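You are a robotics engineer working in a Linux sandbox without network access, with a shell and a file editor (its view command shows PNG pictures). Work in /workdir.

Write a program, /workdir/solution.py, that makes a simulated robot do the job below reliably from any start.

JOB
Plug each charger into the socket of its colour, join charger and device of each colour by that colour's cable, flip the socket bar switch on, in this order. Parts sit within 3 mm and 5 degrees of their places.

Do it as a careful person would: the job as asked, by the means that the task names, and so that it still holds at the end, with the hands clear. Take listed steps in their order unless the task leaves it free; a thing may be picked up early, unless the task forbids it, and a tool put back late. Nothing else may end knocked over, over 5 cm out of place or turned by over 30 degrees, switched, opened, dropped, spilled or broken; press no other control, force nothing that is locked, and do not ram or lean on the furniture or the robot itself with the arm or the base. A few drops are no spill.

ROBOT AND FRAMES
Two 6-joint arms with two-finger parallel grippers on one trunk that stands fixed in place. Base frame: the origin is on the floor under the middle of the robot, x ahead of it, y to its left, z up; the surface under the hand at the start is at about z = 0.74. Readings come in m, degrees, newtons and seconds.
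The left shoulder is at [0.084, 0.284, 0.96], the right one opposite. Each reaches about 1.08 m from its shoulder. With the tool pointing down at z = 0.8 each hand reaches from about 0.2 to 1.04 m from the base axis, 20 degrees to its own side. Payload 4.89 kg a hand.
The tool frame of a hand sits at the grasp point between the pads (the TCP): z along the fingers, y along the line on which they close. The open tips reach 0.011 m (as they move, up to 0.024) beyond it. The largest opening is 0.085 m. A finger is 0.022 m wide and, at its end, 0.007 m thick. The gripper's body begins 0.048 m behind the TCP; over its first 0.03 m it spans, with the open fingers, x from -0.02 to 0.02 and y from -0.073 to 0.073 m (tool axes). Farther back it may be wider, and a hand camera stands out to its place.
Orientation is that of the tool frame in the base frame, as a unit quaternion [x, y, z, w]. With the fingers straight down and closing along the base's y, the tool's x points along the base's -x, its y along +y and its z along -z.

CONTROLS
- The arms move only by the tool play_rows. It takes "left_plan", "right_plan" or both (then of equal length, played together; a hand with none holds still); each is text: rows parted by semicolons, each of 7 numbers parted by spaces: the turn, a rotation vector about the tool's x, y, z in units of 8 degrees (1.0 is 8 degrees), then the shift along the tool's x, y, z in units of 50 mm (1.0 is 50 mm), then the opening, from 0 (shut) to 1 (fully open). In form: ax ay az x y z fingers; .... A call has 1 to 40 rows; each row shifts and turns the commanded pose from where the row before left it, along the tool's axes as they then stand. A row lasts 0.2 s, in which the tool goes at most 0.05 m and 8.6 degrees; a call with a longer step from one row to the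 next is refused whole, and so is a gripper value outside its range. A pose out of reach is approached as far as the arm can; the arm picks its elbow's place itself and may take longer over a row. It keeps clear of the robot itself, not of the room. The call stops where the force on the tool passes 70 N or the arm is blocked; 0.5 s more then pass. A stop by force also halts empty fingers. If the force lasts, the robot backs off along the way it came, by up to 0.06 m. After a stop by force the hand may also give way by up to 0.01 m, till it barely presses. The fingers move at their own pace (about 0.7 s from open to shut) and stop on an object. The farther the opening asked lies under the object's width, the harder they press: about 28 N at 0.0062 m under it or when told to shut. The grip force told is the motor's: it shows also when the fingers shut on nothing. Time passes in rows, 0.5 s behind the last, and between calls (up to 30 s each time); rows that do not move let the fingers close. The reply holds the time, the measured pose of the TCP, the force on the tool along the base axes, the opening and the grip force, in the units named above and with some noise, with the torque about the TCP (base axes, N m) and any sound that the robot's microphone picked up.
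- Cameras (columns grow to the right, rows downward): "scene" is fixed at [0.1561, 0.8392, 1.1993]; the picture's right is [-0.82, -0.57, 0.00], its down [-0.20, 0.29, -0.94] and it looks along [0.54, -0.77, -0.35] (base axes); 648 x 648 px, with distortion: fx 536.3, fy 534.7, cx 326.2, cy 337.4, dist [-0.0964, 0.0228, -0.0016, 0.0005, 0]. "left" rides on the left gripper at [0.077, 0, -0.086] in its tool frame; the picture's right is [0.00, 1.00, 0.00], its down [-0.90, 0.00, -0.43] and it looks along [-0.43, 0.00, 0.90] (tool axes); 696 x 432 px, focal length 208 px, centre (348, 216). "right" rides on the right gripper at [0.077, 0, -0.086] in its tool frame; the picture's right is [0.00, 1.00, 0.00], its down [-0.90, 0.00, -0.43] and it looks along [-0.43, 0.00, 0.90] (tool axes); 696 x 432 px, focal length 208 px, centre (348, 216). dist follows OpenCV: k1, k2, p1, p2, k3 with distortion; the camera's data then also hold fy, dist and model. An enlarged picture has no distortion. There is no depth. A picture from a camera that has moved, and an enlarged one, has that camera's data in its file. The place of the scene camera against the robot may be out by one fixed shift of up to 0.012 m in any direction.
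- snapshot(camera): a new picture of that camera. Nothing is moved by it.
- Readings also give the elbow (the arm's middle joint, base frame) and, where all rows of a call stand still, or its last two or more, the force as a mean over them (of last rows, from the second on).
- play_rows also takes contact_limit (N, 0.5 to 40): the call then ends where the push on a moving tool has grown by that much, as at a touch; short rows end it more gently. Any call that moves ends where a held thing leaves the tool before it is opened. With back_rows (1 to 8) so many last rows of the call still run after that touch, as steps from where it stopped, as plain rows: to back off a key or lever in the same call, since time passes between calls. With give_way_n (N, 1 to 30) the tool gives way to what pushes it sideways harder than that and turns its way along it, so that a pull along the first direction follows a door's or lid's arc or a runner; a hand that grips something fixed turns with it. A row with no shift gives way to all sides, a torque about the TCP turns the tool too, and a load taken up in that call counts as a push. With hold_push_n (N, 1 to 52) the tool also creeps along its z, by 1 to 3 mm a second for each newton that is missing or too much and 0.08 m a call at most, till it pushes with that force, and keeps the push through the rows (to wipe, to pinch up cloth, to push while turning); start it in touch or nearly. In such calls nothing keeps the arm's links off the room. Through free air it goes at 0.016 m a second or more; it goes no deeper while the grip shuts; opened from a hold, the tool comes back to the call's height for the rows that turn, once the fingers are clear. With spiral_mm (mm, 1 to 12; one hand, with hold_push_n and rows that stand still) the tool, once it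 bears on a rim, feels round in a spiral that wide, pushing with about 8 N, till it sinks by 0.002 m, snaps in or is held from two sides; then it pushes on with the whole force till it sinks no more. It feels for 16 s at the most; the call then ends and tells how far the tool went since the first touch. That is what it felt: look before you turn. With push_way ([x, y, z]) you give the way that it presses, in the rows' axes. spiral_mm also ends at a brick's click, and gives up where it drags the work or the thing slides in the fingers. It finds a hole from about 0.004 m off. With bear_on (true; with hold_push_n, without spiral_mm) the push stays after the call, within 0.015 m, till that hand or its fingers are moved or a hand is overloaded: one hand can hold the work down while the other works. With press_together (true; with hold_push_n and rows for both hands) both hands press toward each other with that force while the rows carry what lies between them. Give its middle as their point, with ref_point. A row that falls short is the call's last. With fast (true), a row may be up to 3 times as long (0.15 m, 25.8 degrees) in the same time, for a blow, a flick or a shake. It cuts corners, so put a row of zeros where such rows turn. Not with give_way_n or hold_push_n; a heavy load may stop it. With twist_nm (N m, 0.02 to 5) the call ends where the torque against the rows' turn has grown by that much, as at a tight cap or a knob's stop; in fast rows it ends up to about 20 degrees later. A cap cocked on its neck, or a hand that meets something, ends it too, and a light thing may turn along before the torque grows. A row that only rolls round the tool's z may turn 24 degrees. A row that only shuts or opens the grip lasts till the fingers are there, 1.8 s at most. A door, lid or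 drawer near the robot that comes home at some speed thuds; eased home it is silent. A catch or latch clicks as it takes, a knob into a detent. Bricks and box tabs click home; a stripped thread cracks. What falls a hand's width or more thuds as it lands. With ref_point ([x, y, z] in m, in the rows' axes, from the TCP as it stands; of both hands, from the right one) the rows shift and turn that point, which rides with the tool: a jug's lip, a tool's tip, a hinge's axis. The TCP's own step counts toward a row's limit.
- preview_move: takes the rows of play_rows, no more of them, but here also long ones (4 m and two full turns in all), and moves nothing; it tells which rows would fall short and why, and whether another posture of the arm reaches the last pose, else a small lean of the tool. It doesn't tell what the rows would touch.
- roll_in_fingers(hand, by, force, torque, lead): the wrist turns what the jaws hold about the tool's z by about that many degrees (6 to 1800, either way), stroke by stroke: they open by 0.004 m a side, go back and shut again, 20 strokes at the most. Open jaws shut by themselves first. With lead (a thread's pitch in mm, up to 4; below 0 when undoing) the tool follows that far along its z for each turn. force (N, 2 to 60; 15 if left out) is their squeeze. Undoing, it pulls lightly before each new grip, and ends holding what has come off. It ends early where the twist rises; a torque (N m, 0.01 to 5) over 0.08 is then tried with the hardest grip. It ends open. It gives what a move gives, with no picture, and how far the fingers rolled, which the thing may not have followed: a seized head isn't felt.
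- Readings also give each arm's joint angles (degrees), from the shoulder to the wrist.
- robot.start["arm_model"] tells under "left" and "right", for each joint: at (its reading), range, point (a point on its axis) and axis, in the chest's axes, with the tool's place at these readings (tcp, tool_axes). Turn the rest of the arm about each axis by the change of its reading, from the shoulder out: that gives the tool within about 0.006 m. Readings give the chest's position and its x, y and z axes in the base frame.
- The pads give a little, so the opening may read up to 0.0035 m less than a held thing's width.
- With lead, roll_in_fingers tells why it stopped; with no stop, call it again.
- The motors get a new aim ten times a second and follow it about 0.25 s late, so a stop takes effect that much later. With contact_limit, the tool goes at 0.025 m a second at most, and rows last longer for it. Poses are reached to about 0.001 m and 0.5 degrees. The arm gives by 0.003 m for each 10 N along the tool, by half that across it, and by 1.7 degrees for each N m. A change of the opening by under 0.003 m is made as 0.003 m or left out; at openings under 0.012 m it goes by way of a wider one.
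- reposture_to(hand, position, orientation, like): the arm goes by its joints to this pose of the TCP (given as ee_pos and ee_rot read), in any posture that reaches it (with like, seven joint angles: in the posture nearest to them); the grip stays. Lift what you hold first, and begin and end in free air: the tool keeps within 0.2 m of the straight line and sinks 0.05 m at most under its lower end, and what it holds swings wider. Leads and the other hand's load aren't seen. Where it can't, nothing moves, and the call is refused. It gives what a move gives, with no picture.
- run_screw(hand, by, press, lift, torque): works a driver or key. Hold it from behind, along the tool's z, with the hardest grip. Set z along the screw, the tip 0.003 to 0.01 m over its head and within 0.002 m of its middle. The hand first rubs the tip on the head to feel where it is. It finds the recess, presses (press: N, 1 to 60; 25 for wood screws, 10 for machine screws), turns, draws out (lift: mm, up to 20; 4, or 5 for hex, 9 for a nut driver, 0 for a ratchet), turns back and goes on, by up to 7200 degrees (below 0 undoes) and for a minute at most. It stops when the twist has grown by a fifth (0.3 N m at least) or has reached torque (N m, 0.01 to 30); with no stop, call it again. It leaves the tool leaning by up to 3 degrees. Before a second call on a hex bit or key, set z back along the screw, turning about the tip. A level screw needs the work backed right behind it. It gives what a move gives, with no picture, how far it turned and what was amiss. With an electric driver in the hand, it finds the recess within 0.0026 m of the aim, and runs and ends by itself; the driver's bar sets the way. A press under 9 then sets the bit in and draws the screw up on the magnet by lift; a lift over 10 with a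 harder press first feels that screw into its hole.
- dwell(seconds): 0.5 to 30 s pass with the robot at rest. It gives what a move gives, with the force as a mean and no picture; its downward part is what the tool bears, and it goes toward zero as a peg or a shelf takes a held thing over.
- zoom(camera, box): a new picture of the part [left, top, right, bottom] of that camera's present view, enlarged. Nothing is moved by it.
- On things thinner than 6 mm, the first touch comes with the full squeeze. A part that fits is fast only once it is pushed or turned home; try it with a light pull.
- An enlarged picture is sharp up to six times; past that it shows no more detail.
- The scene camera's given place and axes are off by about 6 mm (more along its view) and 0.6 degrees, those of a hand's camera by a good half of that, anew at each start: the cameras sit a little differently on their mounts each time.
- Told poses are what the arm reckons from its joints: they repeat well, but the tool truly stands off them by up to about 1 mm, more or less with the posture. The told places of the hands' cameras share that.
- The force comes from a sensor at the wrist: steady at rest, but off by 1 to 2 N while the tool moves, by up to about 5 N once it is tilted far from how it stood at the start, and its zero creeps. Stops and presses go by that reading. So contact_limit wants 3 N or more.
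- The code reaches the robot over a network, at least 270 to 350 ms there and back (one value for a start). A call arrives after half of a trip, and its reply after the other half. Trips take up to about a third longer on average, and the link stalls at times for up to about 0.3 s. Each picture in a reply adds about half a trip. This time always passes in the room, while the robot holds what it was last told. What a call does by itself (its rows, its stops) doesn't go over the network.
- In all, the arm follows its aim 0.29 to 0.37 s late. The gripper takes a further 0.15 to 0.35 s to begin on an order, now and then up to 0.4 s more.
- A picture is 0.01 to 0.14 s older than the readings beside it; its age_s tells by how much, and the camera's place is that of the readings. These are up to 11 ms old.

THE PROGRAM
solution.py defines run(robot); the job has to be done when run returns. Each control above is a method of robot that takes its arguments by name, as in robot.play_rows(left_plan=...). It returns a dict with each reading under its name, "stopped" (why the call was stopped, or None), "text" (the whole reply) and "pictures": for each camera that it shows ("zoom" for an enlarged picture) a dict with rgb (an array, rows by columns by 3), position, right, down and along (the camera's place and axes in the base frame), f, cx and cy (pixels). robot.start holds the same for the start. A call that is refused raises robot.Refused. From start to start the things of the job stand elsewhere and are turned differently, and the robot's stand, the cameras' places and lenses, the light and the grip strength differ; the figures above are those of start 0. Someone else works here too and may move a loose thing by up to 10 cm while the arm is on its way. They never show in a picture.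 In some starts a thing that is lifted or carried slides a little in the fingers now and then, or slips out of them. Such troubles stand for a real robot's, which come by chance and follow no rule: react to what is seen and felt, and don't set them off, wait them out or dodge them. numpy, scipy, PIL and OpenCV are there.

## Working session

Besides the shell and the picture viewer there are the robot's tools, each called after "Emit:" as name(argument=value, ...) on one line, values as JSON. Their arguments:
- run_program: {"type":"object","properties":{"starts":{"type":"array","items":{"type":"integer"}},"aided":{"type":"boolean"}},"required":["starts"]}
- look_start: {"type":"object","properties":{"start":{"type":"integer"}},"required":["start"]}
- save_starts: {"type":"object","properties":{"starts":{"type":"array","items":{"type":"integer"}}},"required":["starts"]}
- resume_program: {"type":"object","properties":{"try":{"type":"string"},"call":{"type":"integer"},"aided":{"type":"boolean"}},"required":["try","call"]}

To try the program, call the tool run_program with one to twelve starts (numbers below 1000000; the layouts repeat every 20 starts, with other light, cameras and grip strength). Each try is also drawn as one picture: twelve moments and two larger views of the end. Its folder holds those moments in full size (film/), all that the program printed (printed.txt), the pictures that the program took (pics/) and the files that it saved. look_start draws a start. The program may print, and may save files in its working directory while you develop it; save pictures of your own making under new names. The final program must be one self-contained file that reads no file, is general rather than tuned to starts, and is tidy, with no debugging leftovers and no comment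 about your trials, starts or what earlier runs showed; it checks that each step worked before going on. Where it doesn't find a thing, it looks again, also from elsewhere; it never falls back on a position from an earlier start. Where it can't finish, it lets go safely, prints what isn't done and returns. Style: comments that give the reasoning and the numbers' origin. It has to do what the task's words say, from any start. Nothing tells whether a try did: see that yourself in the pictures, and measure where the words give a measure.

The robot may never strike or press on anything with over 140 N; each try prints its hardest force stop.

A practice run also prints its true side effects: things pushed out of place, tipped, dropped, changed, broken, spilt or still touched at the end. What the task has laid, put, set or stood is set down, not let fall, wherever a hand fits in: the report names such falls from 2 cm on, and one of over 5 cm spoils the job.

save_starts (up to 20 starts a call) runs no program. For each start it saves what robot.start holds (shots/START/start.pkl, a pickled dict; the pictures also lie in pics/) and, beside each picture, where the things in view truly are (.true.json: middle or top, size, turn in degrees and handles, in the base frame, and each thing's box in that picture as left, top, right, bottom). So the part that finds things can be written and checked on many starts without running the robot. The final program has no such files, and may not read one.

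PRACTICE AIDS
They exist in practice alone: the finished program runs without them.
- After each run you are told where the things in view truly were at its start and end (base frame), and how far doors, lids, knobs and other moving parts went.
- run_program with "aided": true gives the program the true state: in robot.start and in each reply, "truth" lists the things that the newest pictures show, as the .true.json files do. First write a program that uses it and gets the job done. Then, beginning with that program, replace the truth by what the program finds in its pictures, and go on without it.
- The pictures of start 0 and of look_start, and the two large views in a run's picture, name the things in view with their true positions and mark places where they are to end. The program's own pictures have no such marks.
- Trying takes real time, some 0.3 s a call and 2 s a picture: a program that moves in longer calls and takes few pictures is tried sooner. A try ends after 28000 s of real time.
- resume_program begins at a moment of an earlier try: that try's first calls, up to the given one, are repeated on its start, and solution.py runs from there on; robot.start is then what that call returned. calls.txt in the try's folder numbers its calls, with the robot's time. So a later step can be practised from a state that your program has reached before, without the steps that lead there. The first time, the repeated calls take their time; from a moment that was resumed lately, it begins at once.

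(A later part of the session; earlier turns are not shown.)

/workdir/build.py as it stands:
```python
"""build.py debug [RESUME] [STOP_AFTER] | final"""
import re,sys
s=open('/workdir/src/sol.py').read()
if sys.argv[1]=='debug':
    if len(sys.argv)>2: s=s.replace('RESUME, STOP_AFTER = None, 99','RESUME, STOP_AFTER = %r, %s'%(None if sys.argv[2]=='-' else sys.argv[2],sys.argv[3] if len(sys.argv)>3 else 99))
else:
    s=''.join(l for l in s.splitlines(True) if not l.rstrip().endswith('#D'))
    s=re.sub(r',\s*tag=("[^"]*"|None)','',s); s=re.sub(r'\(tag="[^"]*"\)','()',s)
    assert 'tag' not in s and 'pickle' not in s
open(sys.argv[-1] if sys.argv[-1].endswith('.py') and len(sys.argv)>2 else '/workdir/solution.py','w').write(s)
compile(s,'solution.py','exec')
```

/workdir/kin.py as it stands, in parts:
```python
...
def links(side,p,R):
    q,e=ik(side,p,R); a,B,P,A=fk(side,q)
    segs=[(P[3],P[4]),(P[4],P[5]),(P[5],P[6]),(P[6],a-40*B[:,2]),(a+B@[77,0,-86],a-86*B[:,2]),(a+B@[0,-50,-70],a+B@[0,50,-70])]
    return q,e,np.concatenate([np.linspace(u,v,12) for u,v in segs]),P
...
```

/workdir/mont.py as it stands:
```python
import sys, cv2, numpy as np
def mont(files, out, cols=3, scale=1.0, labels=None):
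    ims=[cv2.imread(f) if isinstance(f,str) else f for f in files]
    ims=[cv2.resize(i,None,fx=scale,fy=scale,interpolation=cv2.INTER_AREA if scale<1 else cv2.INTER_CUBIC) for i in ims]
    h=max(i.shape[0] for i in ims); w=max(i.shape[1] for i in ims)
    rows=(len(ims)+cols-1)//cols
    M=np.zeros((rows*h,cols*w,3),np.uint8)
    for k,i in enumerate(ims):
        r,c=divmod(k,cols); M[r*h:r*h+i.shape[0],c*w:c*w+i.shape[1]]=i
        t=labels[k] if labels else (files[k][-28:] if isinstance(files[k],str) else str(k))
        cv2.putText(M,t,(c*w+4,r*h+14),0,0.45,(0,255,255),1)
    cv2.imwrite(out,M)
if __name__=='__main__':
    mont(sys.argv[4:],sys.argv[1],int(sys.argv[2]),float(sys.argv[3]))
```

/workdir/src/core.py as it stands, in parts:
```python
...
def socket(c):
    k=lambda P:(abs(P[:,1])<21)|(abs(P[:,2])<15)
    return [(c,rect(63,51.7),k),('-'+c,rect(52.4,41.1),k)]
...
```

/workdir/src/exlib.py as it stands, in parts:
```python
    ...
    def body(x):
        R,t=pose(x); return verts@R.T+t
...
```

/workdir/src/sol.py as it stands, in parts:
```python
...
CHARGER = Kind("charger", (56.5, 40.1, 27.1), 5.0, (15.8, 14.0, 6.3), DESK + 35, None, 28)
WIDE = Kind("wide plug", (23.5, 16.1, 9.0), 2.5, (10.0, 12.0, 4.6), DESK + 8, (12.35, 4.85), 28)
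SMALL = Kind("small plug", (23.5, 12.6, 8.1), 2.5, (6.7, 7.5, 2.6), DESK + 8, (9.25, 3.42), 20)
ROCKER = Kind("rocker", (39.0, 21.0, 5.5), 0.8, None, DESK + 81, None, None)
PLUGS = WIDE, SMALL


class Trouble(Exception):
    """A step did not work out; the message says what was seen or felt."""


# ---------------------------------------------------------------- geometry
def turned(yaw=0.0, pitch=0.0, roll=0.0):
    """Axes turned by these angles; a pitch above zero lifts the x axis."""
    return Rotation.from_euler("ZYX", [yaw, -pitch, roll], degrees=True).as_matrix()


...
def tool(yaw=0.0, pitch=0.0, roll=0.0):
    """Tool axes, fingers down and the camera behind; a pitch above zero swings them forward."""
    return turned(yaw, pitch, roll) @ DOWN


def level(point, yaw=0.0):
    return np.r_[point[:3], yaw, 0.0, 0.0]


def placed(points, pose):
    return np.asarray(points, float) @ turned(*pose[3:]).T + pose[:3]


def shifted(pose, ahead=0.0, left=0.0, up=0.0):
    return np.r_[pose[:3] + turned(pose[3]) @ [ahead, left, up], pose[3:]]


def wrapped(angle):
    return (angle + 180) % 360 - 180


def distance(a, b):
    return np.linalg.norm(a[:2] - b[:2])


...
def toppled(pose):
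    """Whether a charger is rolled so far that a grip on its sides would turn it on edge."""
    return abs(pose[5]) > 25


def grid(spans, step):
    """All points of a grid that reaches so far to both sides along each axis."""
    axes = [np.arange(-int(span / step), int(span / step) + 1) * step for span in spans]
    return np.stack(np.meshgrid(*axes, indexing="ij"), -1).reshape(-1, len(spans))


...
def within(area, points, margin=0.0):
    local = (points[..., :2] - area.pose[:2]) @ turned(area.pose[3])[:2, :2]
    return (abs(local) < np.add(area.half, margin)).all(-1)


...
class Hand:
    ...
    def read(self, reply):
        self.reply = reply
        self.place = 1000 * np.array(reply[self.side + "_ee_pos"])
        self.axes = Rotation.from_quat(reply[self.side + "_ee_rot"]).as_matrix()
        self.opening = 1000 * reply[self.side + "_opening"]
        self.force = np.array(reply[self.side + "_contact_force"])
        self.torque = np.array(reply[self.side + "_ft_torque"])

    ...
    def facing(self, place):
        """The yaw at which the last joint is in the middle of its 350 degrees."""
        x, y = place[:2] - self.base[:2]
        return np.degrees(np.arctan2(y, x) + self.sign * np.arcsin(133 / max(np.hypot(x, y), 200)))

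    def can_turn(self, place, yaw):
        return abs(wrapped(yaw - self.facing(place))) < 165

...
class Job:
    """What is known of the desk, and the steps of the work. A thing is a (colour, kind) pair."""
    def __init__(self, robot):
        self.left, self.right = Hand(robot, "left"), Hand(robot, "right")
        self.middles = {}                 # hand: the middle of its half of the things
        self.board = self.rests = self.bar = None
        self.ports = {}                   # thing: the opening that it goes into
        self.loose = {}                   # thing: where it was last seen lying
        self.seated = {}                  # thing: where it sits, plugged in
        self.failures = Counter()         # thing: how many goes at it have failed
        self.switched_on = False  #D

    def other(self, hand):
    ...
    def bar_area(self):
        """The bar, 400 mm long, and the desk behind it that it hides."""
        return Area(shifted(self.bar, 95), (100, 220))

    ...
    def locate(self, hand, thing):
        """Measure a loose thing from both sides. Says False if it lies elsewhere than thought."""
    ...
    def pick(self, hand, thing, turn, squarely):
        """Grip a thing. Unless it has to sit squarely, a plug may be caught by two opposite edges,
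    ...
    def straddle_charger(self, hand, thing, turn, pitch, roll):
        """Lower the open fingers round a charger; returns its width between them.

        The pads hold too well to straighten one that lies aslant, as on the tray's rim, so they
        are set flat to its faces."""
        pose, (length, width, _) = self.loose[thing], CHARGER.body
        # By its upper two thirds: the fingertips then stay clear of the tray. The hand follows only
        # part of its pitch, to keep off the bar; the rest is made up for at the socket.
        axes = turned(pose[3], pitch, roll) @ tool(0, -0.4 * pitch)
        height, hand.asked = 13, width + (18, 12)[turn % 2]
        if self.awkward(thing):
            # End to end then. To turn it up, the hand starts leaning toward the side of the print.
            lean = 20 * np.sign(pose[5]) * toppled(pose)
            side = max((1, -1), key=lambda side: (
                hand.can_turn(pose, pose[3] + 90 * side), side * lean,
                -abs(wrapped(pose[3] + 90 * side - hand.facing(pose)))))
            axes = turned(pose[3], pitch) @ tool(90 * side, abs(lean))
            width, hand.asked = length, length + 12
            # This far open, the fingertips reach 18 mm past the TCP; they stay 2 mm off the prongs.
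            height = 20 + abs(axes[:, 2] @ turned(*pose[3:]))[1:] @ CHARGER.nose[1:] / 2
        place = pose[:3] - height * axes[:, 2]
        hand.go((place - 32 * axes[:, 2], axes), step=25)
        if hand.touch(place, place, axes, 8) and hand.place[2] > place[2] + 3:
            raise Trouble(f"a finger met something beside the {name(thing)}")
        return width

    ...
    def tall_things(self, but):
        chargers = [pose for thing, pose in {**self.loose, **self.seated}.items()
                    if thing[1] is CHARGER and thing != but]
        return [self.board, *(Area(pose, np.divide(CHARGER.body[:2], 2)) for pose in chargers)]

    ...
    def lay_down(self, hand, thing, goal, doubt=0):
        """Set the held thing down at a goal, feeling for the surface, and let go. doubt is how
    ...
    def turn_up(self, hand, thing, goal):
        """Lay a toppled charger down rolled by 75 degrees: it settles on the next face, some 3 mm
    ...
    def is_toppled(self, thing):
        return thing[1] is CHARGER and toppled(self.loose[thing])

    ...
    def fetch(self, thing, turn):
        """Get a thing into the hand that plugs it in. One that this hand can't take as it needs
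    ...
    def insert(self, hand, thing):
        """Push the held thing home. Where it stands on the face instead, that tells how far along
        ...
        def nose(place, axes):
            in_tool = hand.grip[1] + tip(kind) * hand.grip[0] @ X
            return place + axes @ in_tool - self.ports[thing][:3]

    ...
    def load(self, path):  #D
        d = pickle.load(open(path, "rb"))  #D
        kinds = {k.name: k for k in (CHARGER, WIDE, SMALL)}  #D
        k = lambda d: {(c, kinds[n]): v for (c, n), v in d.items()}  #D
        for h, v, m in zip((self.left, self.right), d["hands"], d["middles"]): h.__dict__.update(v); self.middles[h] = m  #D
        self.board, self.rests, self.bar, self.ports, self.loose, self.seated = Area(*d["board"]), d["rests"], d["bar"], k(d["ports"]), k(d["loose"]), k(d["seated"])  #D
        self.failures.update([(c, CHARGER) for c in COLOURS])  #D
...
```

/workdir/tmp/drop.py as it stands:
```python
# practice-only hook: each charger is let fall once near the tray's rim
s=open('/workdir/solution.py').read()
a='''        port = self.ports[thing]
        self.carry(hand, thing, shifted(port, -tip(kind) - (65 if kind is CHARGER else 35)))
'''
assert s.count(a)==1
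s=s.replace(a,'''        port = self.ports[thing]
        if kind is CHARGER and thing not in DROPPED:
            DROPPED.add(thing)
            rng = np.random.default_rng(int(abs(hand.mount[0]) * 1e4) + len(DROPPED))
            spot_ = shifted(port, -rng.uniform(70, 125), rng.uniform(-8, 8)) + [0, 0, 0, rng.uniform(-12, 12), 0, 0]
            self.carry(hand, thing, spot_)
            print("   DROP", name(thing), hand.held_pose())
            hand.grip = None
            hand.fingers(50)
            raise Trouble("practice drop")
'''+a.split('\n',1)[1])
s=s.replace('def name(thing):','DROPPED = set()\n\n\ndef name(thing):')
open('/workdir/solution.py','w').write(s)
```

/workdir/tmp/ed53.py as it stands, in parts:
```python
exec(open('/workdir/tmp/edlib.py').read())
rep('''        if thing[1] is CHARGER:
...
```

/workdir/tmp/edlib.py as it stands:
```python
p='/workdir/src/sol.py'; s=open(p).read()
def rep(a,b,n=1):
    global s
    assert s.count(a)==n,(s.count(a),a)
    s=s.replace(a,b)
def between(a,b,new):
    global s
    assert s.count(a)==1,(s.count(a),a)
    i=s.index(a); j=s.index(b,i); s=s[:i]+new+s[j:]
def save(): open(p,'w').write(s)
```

View /workdir/tmp/chk.png

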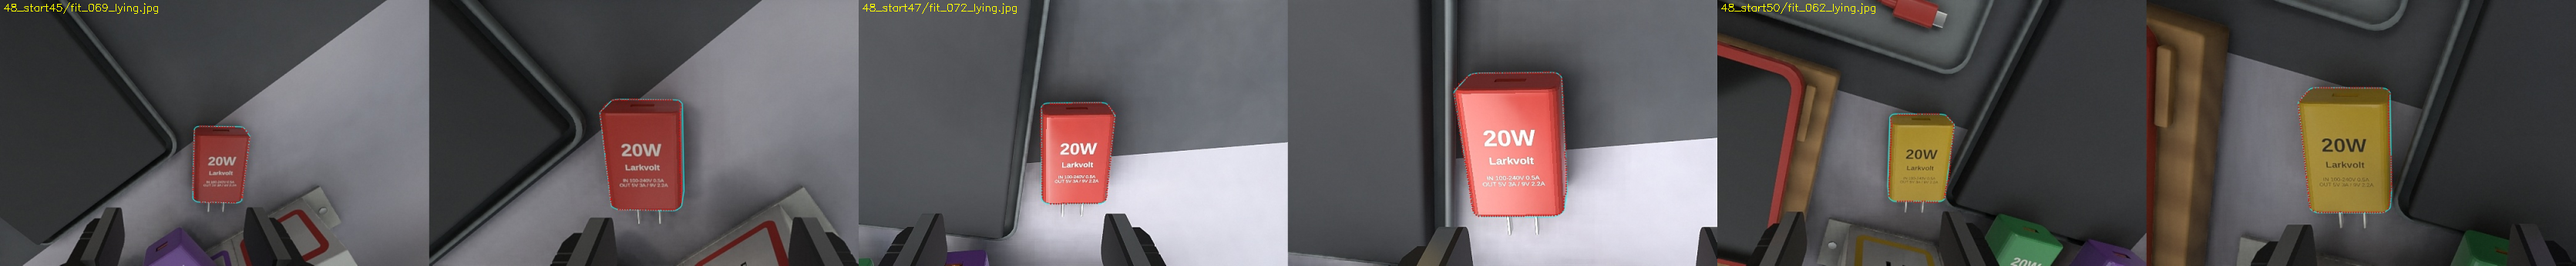

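```bash
cd /workdir && ls runs/048_start46/fit_03[26]* runs/048_start54/fit_048*; grep -E "fit (32|36) " runs/048_start46/printed.txt;  grep -E "fit (48|53|56) " runs/048_start54/printed.txt; python3 mont.py tmp/chk.png 1 0.9 runs/048_start46/fit_032_lying.jpg runs/048_start46/fit_036_lying.jpg runs/048_start54/fit_048_lying.jpg runs/048_start54/fit_053_lying.jpg
```

```text
runs/048_start46/fit_032_lying.jpg
runs/048_start46/fit_032_slanted.jpg
runs/048_start46/fit_036_lying.jpg
runs/048_start46/fit_036_slanted.jpg
runs/048_start54/fit_048_lying.jpg
runs/048_start54/fit_048_slanted.jpg
   fit 32 lying [762.6 295.9 746.7   9.5 -12.9   0.9] 0.32
   fit 32 slanted [767.5 295.6 747.8   9.6 -13.  -16. ] 0.36
   fit 32 slanted [753.1 294.5 764.    9.4 -13.3 -90. ] 0.93
   fit 36 lying [746.7 288.5 780.6  10.4  -1.7   3.6] 0.32
   fit 36 slanted [749.4 285.2 776.5   9.6 -11.9 -11.8] 0.30
   fit 36 slanted [753.2 294.3 763.8   9.4 -13.6 -89.9] 0.92
   fit 48 lying [878.  204.3 744.3 -44.5   1.6  -4.7] 0.37
   fit 48 slanted [882.6 200.3 744.1 -44.7   0.7  -0.8] 0.52
   fit 48 slanted [871.8 210.1 762.1 -44.8   0.7 -91.2] 0.69
   fit 53 lying [878.5 215.1 771.7 -44.9  -0.1  -1.1] 0.34
   fit 53 slanted [875.4 218.1 771.7 -44.9  -0.1  -1.2] 0.47
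   fit 53 slanted [871.  209.6 772.2 -39.3 -39.3 -87.5] 0.38
   fit 56 lying [874.5 214.6 760.2 -44.2   2.6   5.6] 0.43
   fit 56 slanted [876.3 215.5 768.4 -44.9  -0.    1.8] 0.44
   fit 56 slanted [872.  210.5 761.3 -44.6   1.4 -89.2] 0.89
```

View /workdir/tmp/chk.png

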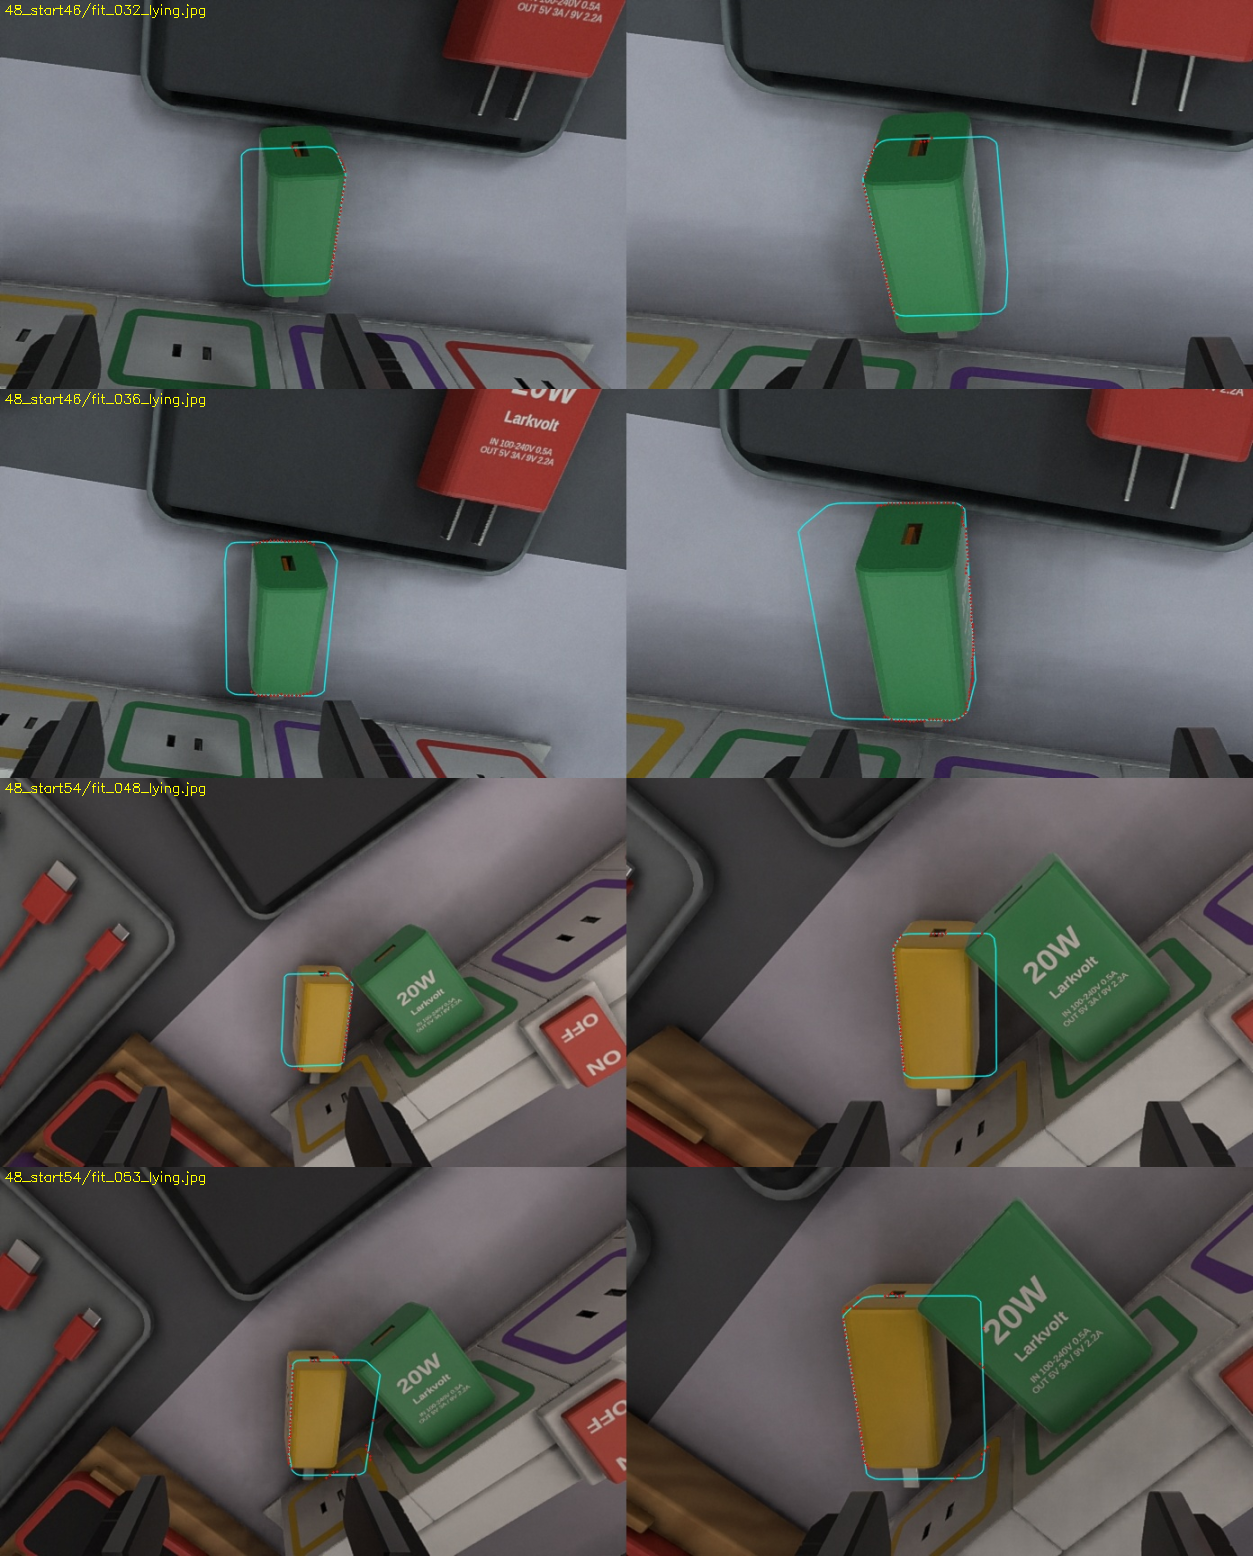

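```bash
cd /workdir && sed -n '/    def pick/,/    def straddle_charger/p;/    def is_toppled/,/    def hold_board/p' src/sol.py
```

```text
    def pick(self, hand, thing, turn, squarely):
        """Grip a thing. Unless it has to sit squarely, a plug may be caught by two opposite edges,
        and then seems up to 2.4 mm wider; wide and small plugs differ by 3.5 mm."""
        pose = np.r_[self.loose[thing][:4], slant(self.loose[thing])]
        if thing[1] is CHARGER:
            # A charger's slant is seen to a degree or two, so at every other go any slant counts.
            pose[4:] = self.loose[thing][4:] if turn % 2 else pose[4:]
            width = self.straddle_charger(hand, thing, turn, *pose[4:])
        else:
            # A round plug's roll is hard to see, so at every other go a slight one counts as none.
            pose[5] *= turn % 2 or abs(pose[5]) > 16
            width = self.straddle_plug(hand, thing, turn, pose[5] * squarely)
        hand.fingers(0)
        print("   closed", hand.opening, hand.place, angles(hand.axes @ DOWN))  #D
        if not -1.6 < hand.opening - width < (1.0 if squarely else 2.6):
            raise Trouble(f"the fingers closed to {hand.opening:.1f} mm on the {name(thing)}")
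        across = hand.axes[:, 1]          # the pads centre it along this line
        pose[:3] -= across * ((pose[:3] - hand.place) @ across)
        hand.width = width
        hand.regard_as_held(pose)

    def straddle_charger(self, hand, thing, turn, pitch, roll):
    def is_toppled(self, thing):
        return thing[1] is CHARGER and toppled(self.loose[thing])

    def awkward(self, thing):
        """Whether a charger has toppled, or lacks the 22 mm that a finger needs on each side."""
        fingers = placed(grid((14, CHARGER.body[1] / 2 + 22, 0), 2.0), self.loose[thing])
        hemmed_in = any(within(area, fingers).any() for area in self.tall_things(thing))
        return (thing[1] is CHARGER and hemmed_in) or self.is_toppled(thing)

    def fetch(self, thing, turn):
        """Get a thing into the hand that plugs it in. One that this hand can't take as it needs
        to is first moved to a clear place."""
        plugger = self.plugger(thing)
        for _ in range(7):
            if thing not in self.loose or not (plugger.can_take(self.loose[thing])
                                               or self.other(plugger).can_take(self.loose[thing])):
                self.seek(thing)
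            hand = plugger if plugger.can_take(self.loose[thing]) else self.other(plugger)
            if not hand.can_take(self.loose[thing]):
                raise Trouble(f"the {name(thing)} lies out of reach")
            self.other(hand).park()
            direct = hand is plugger and not self.awkward(thing)
            goal = None if direct else self.clear_place(hand, thing)
            hand.asked = thing[1].body[1] + 22
            if self.locate(hand, thing) and not (direct and self.awkward(thing)):
                self.pick(hand, thing, turn, direct)
                if direct:
                    return
                (self.turn_up if self.is_toppled(thing) else self.lay_down)(hand, thing, goal)
        raise Trouble(f"the {name(thing)} could not be made out")

    def hold_board(self, hand, port):
```

```bash
cd /workdir && cat > tmp/ed54.py <<'EOF'
exec(open('/workdir/tmp/edlib.py').read())
rep('''PLUGS = WIDE, SMALL
''','''PLUGS = WIDE, SMALL

# Ways to take a charger: by its ends or its sides, and how far ahead of its middle. Only the plain
# one serves for plugging it in; 16 mm off the middle, the whole pad still lies on its side.
Hold = namedtuple("Hold", "ends ahead")
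HOLDS = PLAIN, *_ = Hold(False, 0), Hold(True, 0), Hold(False, 16), Hold(False, -16)
'''.replace('''HOLDS = PLAIN, *_ = Hold(False, 0), Hold(True, 0), Hold(False, 16), Hold(False, -16)''','''PLAIN = Hold(False, 0)
HOLDS = PLAIN, Hold(True, 0), Hold(False, 16), Hold(False, -16)'''))
rep('''def grid(spans, step):''','''def askew(roll):
    """How far a charger is rolled from lying on the nearest of its faces."""
    return (roll + 45) % 90 - 45


def span(pose, hold):
    """A lying charger's size between the fingers."""
    return CHARGER.body[0 if hold.ends else 1 + round(pose[5] / 90) % 2]


def grid(spans, step):''')
rep('''        self.failures = Counter()         # thing: how many goes at it have failed
''','''        self.failures = Counter()         # thing: how many goes at it have failed
        self.missed = []                  # (where a thing lay, the hold that failed there)
''')
rep('''    def pick(self, hand, thing, turn, squarely):''','''    def pick(self, hand, thing, hold, turn, squarely):''')
rep('''            width = self.straddle_charger(hand, thing, turn, *pose[4:])
''','''            pose[5] = askew(pose[5])
            width = self.straddle_charger(hand, thing, hold, turn, *pose[4:])
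''')
between('''    def straddle_charger(''','''        place = pose[:3] - height * axes[:, 2]''','''    def straddle_charger(self, hand, thing, hold, turn, pitch, roll):
        """Lower the open fingers round a charger; returns its width between them.

        The pads hold too well to straighten one that lies aslant, as on the tray's rim, so they
        are set flat to its faces."""
        pose, width = self.loose[thing], span(self.loose[thing], hold)
        hand.asked = width + (18 if hold == PLAIN and turn % 2 == 0 else 12)
        if hold.ends:
            # To turn a toppled one up, the hand starts leaning toward the side of the print.
            lean = 20 * np.sign(pose[5]) * toppled(pose)
            side = max((1, -1), key=lambda side: (
                hand.can_turn(pose, pose[3] + 90 * side), side * lean,
                -abs(wrapped(pose[3] + 90 * side - hand.facing(pose)))))
            axes = turned(pose[3], pitch) @ tool(90 * side, abs(lean))
            # This far open, the fingertips reach 18 mm past the TCP; they stay 2 mm off the prongs.
            height = 20 + abs(axes[:, 2] @ turned(*pose[3:]))[1:] @ CHARGER.nose[1:] / 2
        else:
            # By its upper two thirds: the fingertips then stay clear of the tray. The hand follows
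            # only part of its pitch, to keep off the bar; the rest is made up for at the socket.
            axes, height = turned(pose[3], pitch, roll) @ tool(0, -0.4 * pitch), 13
''')
rep('''        place = pose[:3] - height * axes[:, 2]
''','''        place = placed(hold.ahead * X, pose) - height * axes[:, 2]
''')
between('''    def awkward(self, thing):''','''    def fetch(''','''    def best_hold(self, thing):
        """The hold with most room: 22 mm for each finger, and from the tall bar 13 mm more for
        their links. The tray is only felt, so what has failed at this place comes last."""
        pose = self.loose[thing]

        def drawbacks(hold):
            fingers = placed(grid((14, span(pose, hold) / 2 + 22, 0), 2.0),
                             level(shifted(pose, hold.ahead), pose[3] + 90 * hold.ends))
            crowded = sum((within(area, fingers) for area in self.tall_things(thing)),
                          within(self.bar_area(), fingers, 13))
            failed = sum(hold == tried and distance(pose, at) < 10 for at, tried in self.missed)
            # Rolled by over 25 degrees with it, the gripper's side would come down to the tray.
            too_low = not hold.ends and abs(askew(pose[5])) > 25
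            return too_low, failed, crowded.mean(), toppled(pose) and not hold.ends

        return min(HOLDS, key=drawbacks) if thing[1] is CHARGER else PLAIN

    def awkward(self, thing):
        return self.is_toppled(thing) or self.best_hold(thing) != PLAIN

''')
rep('''            if self.locate(hand, thing) and not (direct and self.awkward(thing)):
                self.pick(hand, thing, turn, direct)
                if direct:
                    return
                (self.turn_up if self.is_toppled(thing) else self.lay_down)(hand, thing, goal)
''','''            if not self.locate(hand, thing) or (direct and self.awkward(thing)):
                continue
            hold = self.best_hold(thing)
            print("   hold", hold, direct, self.loose[thing])  #D
            try:
                self.pick(hand, thing, hold, turn, direct)
            except Trouble:
                self.missed.append((self.loose[thing], hold))
                raise
            if direct:
                return
            if self.is_toppled(thing) and hold.ends:
                self.turn_up(hand, thing, goal)
            else:                         # on its side, a charger hangs 6.5 mm lower
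                self.lay_down(hand, thing, goal, doubt=6.5 * self.is_toppled(thing))
''')
save()
EOF
python3 tmp/ed54.py && python3 build.py debug - 4 && python3 tmp/drop.py && python3 -m py_compile solution.py && grep -n "span\b" src/sol.py && python3 mock.py 0 0 | tail -3 && python3 - <<'EOF'
import sys,pickle,glob; sys.path.insert(0,'/workdir/src')
from sol import *
class R: start=pickle.load(open('/workdir/shots/0/start.pkl','rb'))
for run,c,p in (('45','red',[686.8,410.3,751.7,-37.5,-.5,2.8]),('47','red',[703.7,416.7,753.2,-4.1,-2.3,1.4]),('50','yellow',[839.5,125.8,753.5,16.5,.3,-.6]),('46','green',[753.1,294.5,764,9.4,-13.3,-90]),('54','yellow',[872,210.5,761.3,-44.6,1.4,-89.2]),('5001','green',[715.5,234.4,767.3,19.7,-24.7,12.4])):
    j=Job(R); j.load(sorted(glob.glob('/workdir/runs/048_start%s/state_*.pkl'%run),key=lambda s:float(s.split('_')[-1][:-4]))[-2])
    t=(c,CHARGER); j.seated.pop(t,None); j.loose[t]=np.array(p); out=[]
    for k in range(5):
        h=j.best_hold(t); out.append(tuple(h)); j.missed.append((j.loose[t],h))
    print(run,out)
EOF
```

```text
127:def span(pose, hold):
134:    axes = [np.arange(-int(span / step), int(span / step) + 1) * step for span in spans]
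680:    # The arm's links, from its model: 425 and 392 mm, which span 795 mm with the elbow still well
1074:        pose, width = self.loose[thing], span(self.loose[thing], hold)
1239:            fingers = placed(grid((14, span(pose, hold) / 2 + 22, 0), 2.0),
END True 12 622.0 {} 
......................................................................................................................................................................................................................................................................................................................................................................................................................................................................................................................................................................................................................................................................................................................................................................................................................................................................................................................................................................................................................................................................................................................................................................................................................................................................................................................................................................................................................................................................................................................................................................................................................................................................................................................................................................................................................................................................................................................................................................................................................................................................................................................................................................................................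....................................................................................................................................................................................................................
276
45 [(False, 0), (True, 0), (False, 16), (False, -16), (False, 0)]
47 [(False, 0), (True, 0), (False, 16), (False, -16), (False, 0)]
50 [(False, 0), (True, 0), (False, 16), (False, -16), (False, 0)]
46 [(False, 0), (False, 16), (False, -16), (True, 0), (False, 0)]
54 [(False, 0), (False, -16), (True, 0), (False, 16), (False, 0)]
5001 [(False, 0), (True, 0), (False, 16), (False, -16), (False, 0)]
```

```bash
cd /workdir && sed -i 's/def span(pose, hold)/def breadth(pose, hold)/; s/, span(self.loose\[thing\], hold)/, breadth(self.loose[thing], hold)/; s/(14, span(pose, hold)/(14, breadth(pose, hold)/' src/sol.py && grep -n "breadth" src/sol.py && python3 build.py debug - 4 && python3 tmp/drop.py && sed -i 's/"\\n" + "\." \* 2330)/"")/' solution.py && python3 -m py_compile solution.py && tail -2 solution.py
```

```text
127:def breadth(pose, hold):
1074:        pose, width = self.loose[thing], breadth(self.loose[thing], hold)
1239:            fingers = placed(grid((14, breadth(pose, hold) / 2 + 22, 0), 2.0),
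            hand.park()
    print("END", job.switched_on, len(job.seated), max(job.left.reply["t"], job.right.reply["t"]), dict((name(k), v) for k, v in job.failures.items()), "")  #D
```

```bash
cd /workdir && python3 build.py debug - 4 && python3 tmp/drop.py && python3 -m py_compile solution.py && echo ok
```

```text
ok
```

Emit:
run_program(starts=[45,46,47,50,54,61,63,68,69,72,76,77])

```text
start 45: the program ran to its end; ended at 485 s after 257 calls; force stops 0; side effects: none; picture: runs/049_start45/film.png
truly, at the start (base frame, m): red charger middle [0.607, 0.35, 0.775], turned -180.0 degrees; green charger middle [0.607, 0.27, 0.775], turned -180.0 degrees; yellow charger middle [0.512, 0.35, 0.775], turned -180.0 degrees; purple charger middle [0.512, 0.27, 0.775], turned 180.0 degrees; red cable middle [0.584, -0.02, 0.746]; red wide plug middle [0.564, 0.144, 0.748], turned 91.0 degrees; red small plug middle [0.604, 0.143, 0.748], turned 88.0 degrees; green cable middle [0.5, -0.02, 0.746]; green wide plug middle [0.48, 0.144, 0.748], turned 91.0 degrees; green small plug middle [0.52, 0.143, 0.748], turned 87.0 degrees; yellow cable middle [0.584, -0.39, 0.746]; yellow wide plug middle [0.564, -0.226, 0.748], turned 91.0 degrees; yellow small plug middle [0.604, -0.227, 0.748], turned 89.0 degrees; purple cable middle [0.5, -0.39, 0.746]; purple wide plug middle [0.48, -0.226, 0.748], turned 91.0 degrees; purple small plug middle [0.52, -0.227, 0.748], turned 89.0 degrees
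truly, at the end (base frame, m): red charger middle [0.745, 0.412, 0.781], turned 7.0 degrees; green charger middle [0.745, 0.26, 0.781], turned -6.0 degrees; yellow charger middle [0.745, 0.184, 0.782], turned -37.0 degrees; purple charger middle [0.745, 0.336, 0.782], turned -63.0 degrees; red cable middle [0.584, -0.02, 0.746]; red wide plug middle [0.564, 0.144, 0.748], turned 91.0 degrees; red small plug middle [0.604, 0.143, 0.748], turned 88.0 degrees; green cable middle [0.5, -0.02, 0.746]; green wide plug middle [0.48, 0.144, 0.748], turned 92.0 degrees; green small plug middle [0.52, 0.143, 0.748], turned 88.0 degrees; yellow cable middle [0.584, -0.39, 0.746]; yellow wide plug middle [0.564, -0.226, 0.748], turned 91.0 degrees; yellow small plug middle [0.604, -0.227, 0.748], turned 89.0 degrees; purple cable middle [0.5, -0.39, 0.746]; purple wide plug middle [0.48, -0.226, 0.748], turned 91.0 degrees; purple small plug middle [0.52, -0.227, 0.748], turned 89.0 degrees
[-0.2 -1.7  0. ]
   missed left [ 330.  420. 1010.] [-1.2  1.  -3.6]
END False 4 484.8 {'green charger': 1, 'red charger': 1, 'yellow charger': 1, 'purple charger': 3} 
.................................................................................................................................................................................................................................................................................................................................................................................................................................................................................................................................................................................................................................................................................................................................................................................................................................................................................................................................................................................................................................................................................................................................................................................................................................................................................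.........................................................................................................................................................................................................................................................................................................................................................................................................................................................................................................................................................................................................................................................................................................................................................................................................................................................................................................................................................................................................................................................................................................................................

start 46: the program ran to its end; ended at 396 s after 211 calls; force stops 0; side effects: none; picture: runs/049_start46/film.png
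truly, at the start (base frame, m): red charger middle [0.671, 0.353, 0.775], turned 180.0 degrees; green charger middle [0.671, 0.273, 0.775], turned 180.0 degrees; yellow charger middle [0.576, 0.354, 0.775], turned 180.0 degrees; purple charger middle [0.576, 0.274, 0.775], turned 180.0 degrees; red cable middle [0.634, -0.02, 0.746]; red wide plug middle [0.614, 0.144, 0.748], turned 91.0 degrees; red small plug middle [0.654, 0.143, 0.748], turned 88.0 degrees; green cable middle [0.55, -0.02, 0.746]; green wide plug middle [0.53, 0.144, 0.748], turned 91.0 degrees; green small plug middle [0.57, 0.143, 0.748], turned 87.0 degrees; yellow cable middle [0.634, -0.39, 0.746]; yellow wide plug middle [0.614, -0.226, 0.748], turned 91.0 degrees; yellow small plug middle [0.654, -0.227, 0.748], turned 89.0 degrees; purple cable middle [0.55, -0.39, 0.746]; purple wide plug middle [0.53, -0.226, 0.748], turned 91.0 degrees; purple small plug middle [0.57, -0.227, 0.748], turned 89.0 degrees
truly, at the end (base frame, m): red charger middle [0.795, 0.412, 0.782], turned -44.0 degrees; green charger middle [0.795, 0.26, 0.782], turned 70.0 degrees; yellow charger middle [0.795, 0.184, 0.782], turned 85.0 degrees; purple charger middle [0.795, 0.336, 0.782], turned -90.0 degrees; red cable middle [0.634, -0.02, 0.746]; red wide plug middle [0.614, 0.144, 0.748], turned 91.0 degrees; red small plug middle [0.654, 0.143, 0.748], turned 88.0 degrees; green cable middle [0.55, -0.02, 0.746]; green wide plug middle [0.53, 0.144, 0.748], turned 91.0 degrees; green small plug middle [0.57, 0.143, 0.748], turned 87.0 degrees; yellow cable middle [0.634, -0.39, 0.746]; yellow wide plug middle [0.614, -0.226, 0.748], turned 91.0 degrees; yellow small plug middle [0.654, -0.227, 0.748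], turned 89.0 degrees; purple cable middle [0.55, -0.39, 0.746]; purple wide plug middle [0.53, -0.226, 0.748], turned 91.0 degrees; purple small plug middle [0.57, -0.227, 0.748], turned 89.0 degrees
[ 0.1 -0.5  0.2]
   missed left [ 330.  420. 1010.] [-0.5  0.6 -3.6]
END False 4 395.7 {'green charger': 1, 'red charger': 1, 'purple charger': 1, 'yellow charger': 1} 
.............................................................................................................................................................................................................................................................................................................................................................................................................................................................................................................................................................................................................................................................................................................................................................................................................................................................................................................................................................................................................................................................................................................................................................................................................................................................................................................................................................................................................................................................................................................................................................................................................................................................................................................................................................................................................................................................................................................................................................................................................................................................................................................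.............................................................................................................................................................................................................................................................................................................

start 47: the program ran to its end; ended at 421 s after 224 calls; force stops 0; side effects: none; picture: runs/049_start47/film.png
truly, at the start (base frame, m): red charger middle [0.708, 0.341, 0.775], turned 167.0 degrees; green charger middle [0.69, 0.263, 0.775], turned 167.0 degrees; yellow charger middle [0.615, 0.362, 0.775], turned 167.0 degrees; purple charger middle [0.597, 0.284, 0.775], turned 167.0 degrees; red cable middle [0.634, -0.02, 0.746]; red wide plug middle [0.614, 0.144, 0.748], turned 91.0 degrees; red small plug middle [0.654, 0.143, 0.748], turned 88.0 degrees; green cable middle [0.55, -0.02, 0.746]; green wide plug middle [0.53, 0.144, 0.748], turned 91.0 degrees; green small plug middle [0.57, 0.143, 0.748], turned 87.0 degrees; yellow cable middle [0.634, -0.39, 0.746]; yellow wide plug middle [0.614, -0.226, 0.748], turned 91.0 degrees; yellow small plug middle [0.654, -0.227, 0.748], turned 89.0 degrees; purple cable middle [0.55, -0.39, 0.746]; purple wide plug middle [0.53, -0.226, 0.748], turned 91.0 degrees; purple small plug middle [0.57, -0.227, 0.748], turned 89.0 degrees
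truly, at the end (base frame, m): red charger middle [0.795, 0.412, 0.782], turned -48.0 degrees; green charger middle [0.795, 0.261, 0.782], turned 93.0 degrees; yellow charger middle [0.795, 0.184, 0.781], turned -36.0 degrees; purple charger middle [0.795, 0.337, 0.782], turned -88.0 degrees; red cable middle [0.634, -0.02, 0.746]; red wide plug middle [0.614, 0.144, 0.748], turned 137.0 degrees; red small plug middle [0.654, 0.143, 0.748], turned 120.0 degrees; green cable middle [0.55, -0.02, 0.746]; green wide plug middle [0.53, 0.144, 0.748], turned 135.0 degrees; green small plug middle [0.57, 0.143, 0.748], turned 117.0 degrees; yellow cable middle [0.634, -0.39, 0.746]; yellow wide plug middle [0.614, -0.226, 0.748], turned 91.0 degrees; yellow small plug middle [0.654, -0.227, 0.748], turned 89.0 degrees; purple cable middle [0.55, -0.39, 0.746]; purple wide plug middle [0.53, -0.226, 0.748], turned 91.0 degrees; purple small plug middle [0.57, -0.227, 0.748], turned 89.0 degrees
[-0.3 -0.9 -0.2]
   missed left [ 330.  420. 1010.] [-1.1  0.5 -4.3]
END False 4 421.3 {'red charger': 2, 'green charger': 1, 'yellow charger': 1, 'purple charger': 1} 
........................................................................................................................................................................................................................................................................................................................................................................................................................................................................................................................................................................................................................................................................................................................................................................................................................................................................................................................................................................................................................................................................................................................................................................................................................................................................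..................................................................................................................................................................................................................................................................................................................................................................................................................................................................................................................................................................................................................................................................................................................................................................................................................................................................................................................................................................................................................................................................................................................................................

start 50: the program ran to its end; ended at 377 s after 202 calls; force stops 0; side effects: none; picture: runs/049_start50/film.png
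truly, at the start (base frame, m): red charger middle [0.823, 0.279, 0.775], turned 178.0 degrees; green charger middle [0.82, 0.199, 0.775], turned 178.0 degrees; yellow charger middle [0.728, 0.282, 0.775], turned 178.0 degrees; purple charger middle [0.725, 0.202, 0.775], turned 178.0 degrees; red cable middle [0.734, -0.07, 0.746]; red wide plug middle [0.714, 0.094, 0.748], turned 91.0 degrees; red small plug middle [0.754, 0.093, 0.748], turned 88.0 degrees; green cable middle [0.65, -0.07, 0.746]; green wide plug middle [0.63, 0.094, 0.748], turned 91.0 degrees; green small plug middle [0.67, 0.093, 0.748], turned 87.0 degrees; yellow cable middle [0.734, -0.44, 0.746]; yellow wide plug middle [0.714, -0.276, 0.748], turned 91.0 degrees; yellow small plug middle [0.754, -0.277, 0.748], turned 89.0 degrees; purple cable middle [0.65, -0.44, 0.746]; purple wide plug middle [0.63, -0.276, 0.748], turned 91.0 degrees; purple small plug middle [0.67, -0.277, 0.748], turned 89.0 degrees
truly, at the end (base frame, m): red charger middle [0.895, 0.362, 0.782], turned -75.0 degrees; green charger middle [0.895, 0.21, 0.782], turned 58.0 degrees; yellow charger middle [0.895, 0.134, 0.782], turned -63.0 degrees; purple charger middle [0.895, 0.286, 0.781], turned 25.0 degrees; red cable middle [0.734, -0.07, 0.746]; red wide plug middle [0.714, 0.094, 0.748], turned 152.0 degrees; red small plug middle [0.754, 0.093, 0.748], turned 146.0 degrees; green cable middle [0.65, -0.07, 0.746]; green wide plug middle [0.63, 0.094, 0.748], turned 157.0 degrees; green small plug middle [0.67, 0.093, 0.748], turned 144.0 degrees; yellow cable middle [0.734, -0.44, 0.746]; yellow wide plug middle [0.714, -0.276, 0.748], turned 91.0 degrees; yellow small plug middle [0.754, -0.277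, 0.748], turned 89.0 degrees; purple cable middle [0.65, -0.44, 0.746]; purple wide plug middle [0.63, -0.276, 0.748], turned 91.0 degrees; purple small plug middle [0.67, -0.277, 0.748], turned 89.0 degrees
[-0.5 -1.4  0.8]
   missed left [ 330.  420. 1010.] [-1.   1.  -7.6]
END False 4 377.3 {'red charger': 1, 'green charger': 1, 'yellow charger': 1, 'purple charger': 1} 
......................................................................................................................................................................................................................................................................................................................................................................................................................................................................................................................................................................................................................................................................................................................................................................................................................................................................................................................................................................................................................................................................................................................................................................................................................................................................................................................................................................................................................................................................................................................................................................................................................................................................................................................................................................................................................................................................................................................................................................................................................................................................................................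....................................................................................................................................................................................................................................................................................................................

start 54: the program ran to its end; ended at 355 s after 198 calls; force stops 0; side effects: none; picture: runs/049_start54/film.png
truly, at the start (base frame, m): red charger middle [0.776, 0.351, 0.775], turned 171.0 degrees; green charger middle [0.764, 0.272, 0.775], turned 171.0 degrees; yellow charger middle [0.682, 0.366, 0.775], turned 171.0 degrees; purple charger middle [0.67, 0.286, 0.775], turned 171.0 degrees; red cable middle [0.734, -0.02, 0.746]; red wide plug middle [0.714, 0.144, 0.748], turned 91.0 degrees; red small plug middle [0.754, 0.143, 0.748], turned 88.0 degrees; green cable middle [0.65, -0.02, 0.746]; green wide plug middle [0.63, 0.144, 0.748], turned 91.0 degrees; green small plug middle [0.67, 0.143, 0.748], turned 87.0 degrees; yellow cable middle [0.734, -0.39, 0.746]; yellow wide plug middle [0.714, -0.226, 0.748], turned 91.0 degrees; yellow small plug middle [0.754, -0.227, 0.748], turned 89.0 degrees; purple cable middle [0.65, -0.39, 0.746]; purple wide plug middle [0.63, -0.226, 0.748], turned 91.0 degrees; purple small plug middle [0.67, -0.227, 0.748], turned 89.0 degrees
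truly, at the end (base frame, m): red charger middle [0.895, 0.412, 0.782], turned 172.0 degrees; green charger middle [0.895, 0.26, 0.781], turned 0.0 degrees; yellow charger middle [0.895, 0.184, 0.782], turned -82.0 degrees; purple charger middle [0.895, 0.336, 0.782], turned 179.0 degrees; red cable middle [0.734, -0.02, 0.746]; red wide plug middle [0.714, 0.144, 0.748], turned 91.0 degrees; red small plug middle [0.754, 0.143, 0.748], turned 88.0 degrees; green cable middle [0.65, -0.02, 0.746]; green wide plug middle [0.63, 0.144, 0.748], turned 91.0 degrees; green small plug middle [0.67, 0.143, 0.748], turned 87.0 degrees; yellow cable middle [0.734, -0.39, 0.746]; yellow wide plug middle [0.714, -0.226, 0.748], turned 91.0 degrees; yellow small plug middle [0.754, -0.227, 0.748], turned 89.0 degrees; purple cable middle [0.65, -0.39, 0.746]; purple wide plug middle [0.63, -0.226, 0.748], turned 91.0 degrees; purple small plug middle [0.67, -0.227, 0.748], turned 89.0 degrees
} ['heard: snap']
   tip p [17.5  0.1 -0.7] 29 True [ 0.2 -0.7 -0. ]
END False 4 355.3 {'red charger': 1, 'green charger': 1, 'yellow charger': 1, 'purple charger': 1} 
..............................................................................................................................................................................................................................................................................................................................................................................................................................................................................................................................................................................................................................................................................................................................................................................................................................................................................................................................................................................................................................................................................................................................................................................................................................................................................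............................................................................................................................................................................................................................................................................................................................................................................................................................................................................................................................................................................................................................................................................................................................................................................................................................................................................................................................................................................................................................................................................................................................................

start 61: the program ran to its end; ended at 869 s after 438 calls; force stops 0; side effects: none; picture: runs/049_start61/film.png
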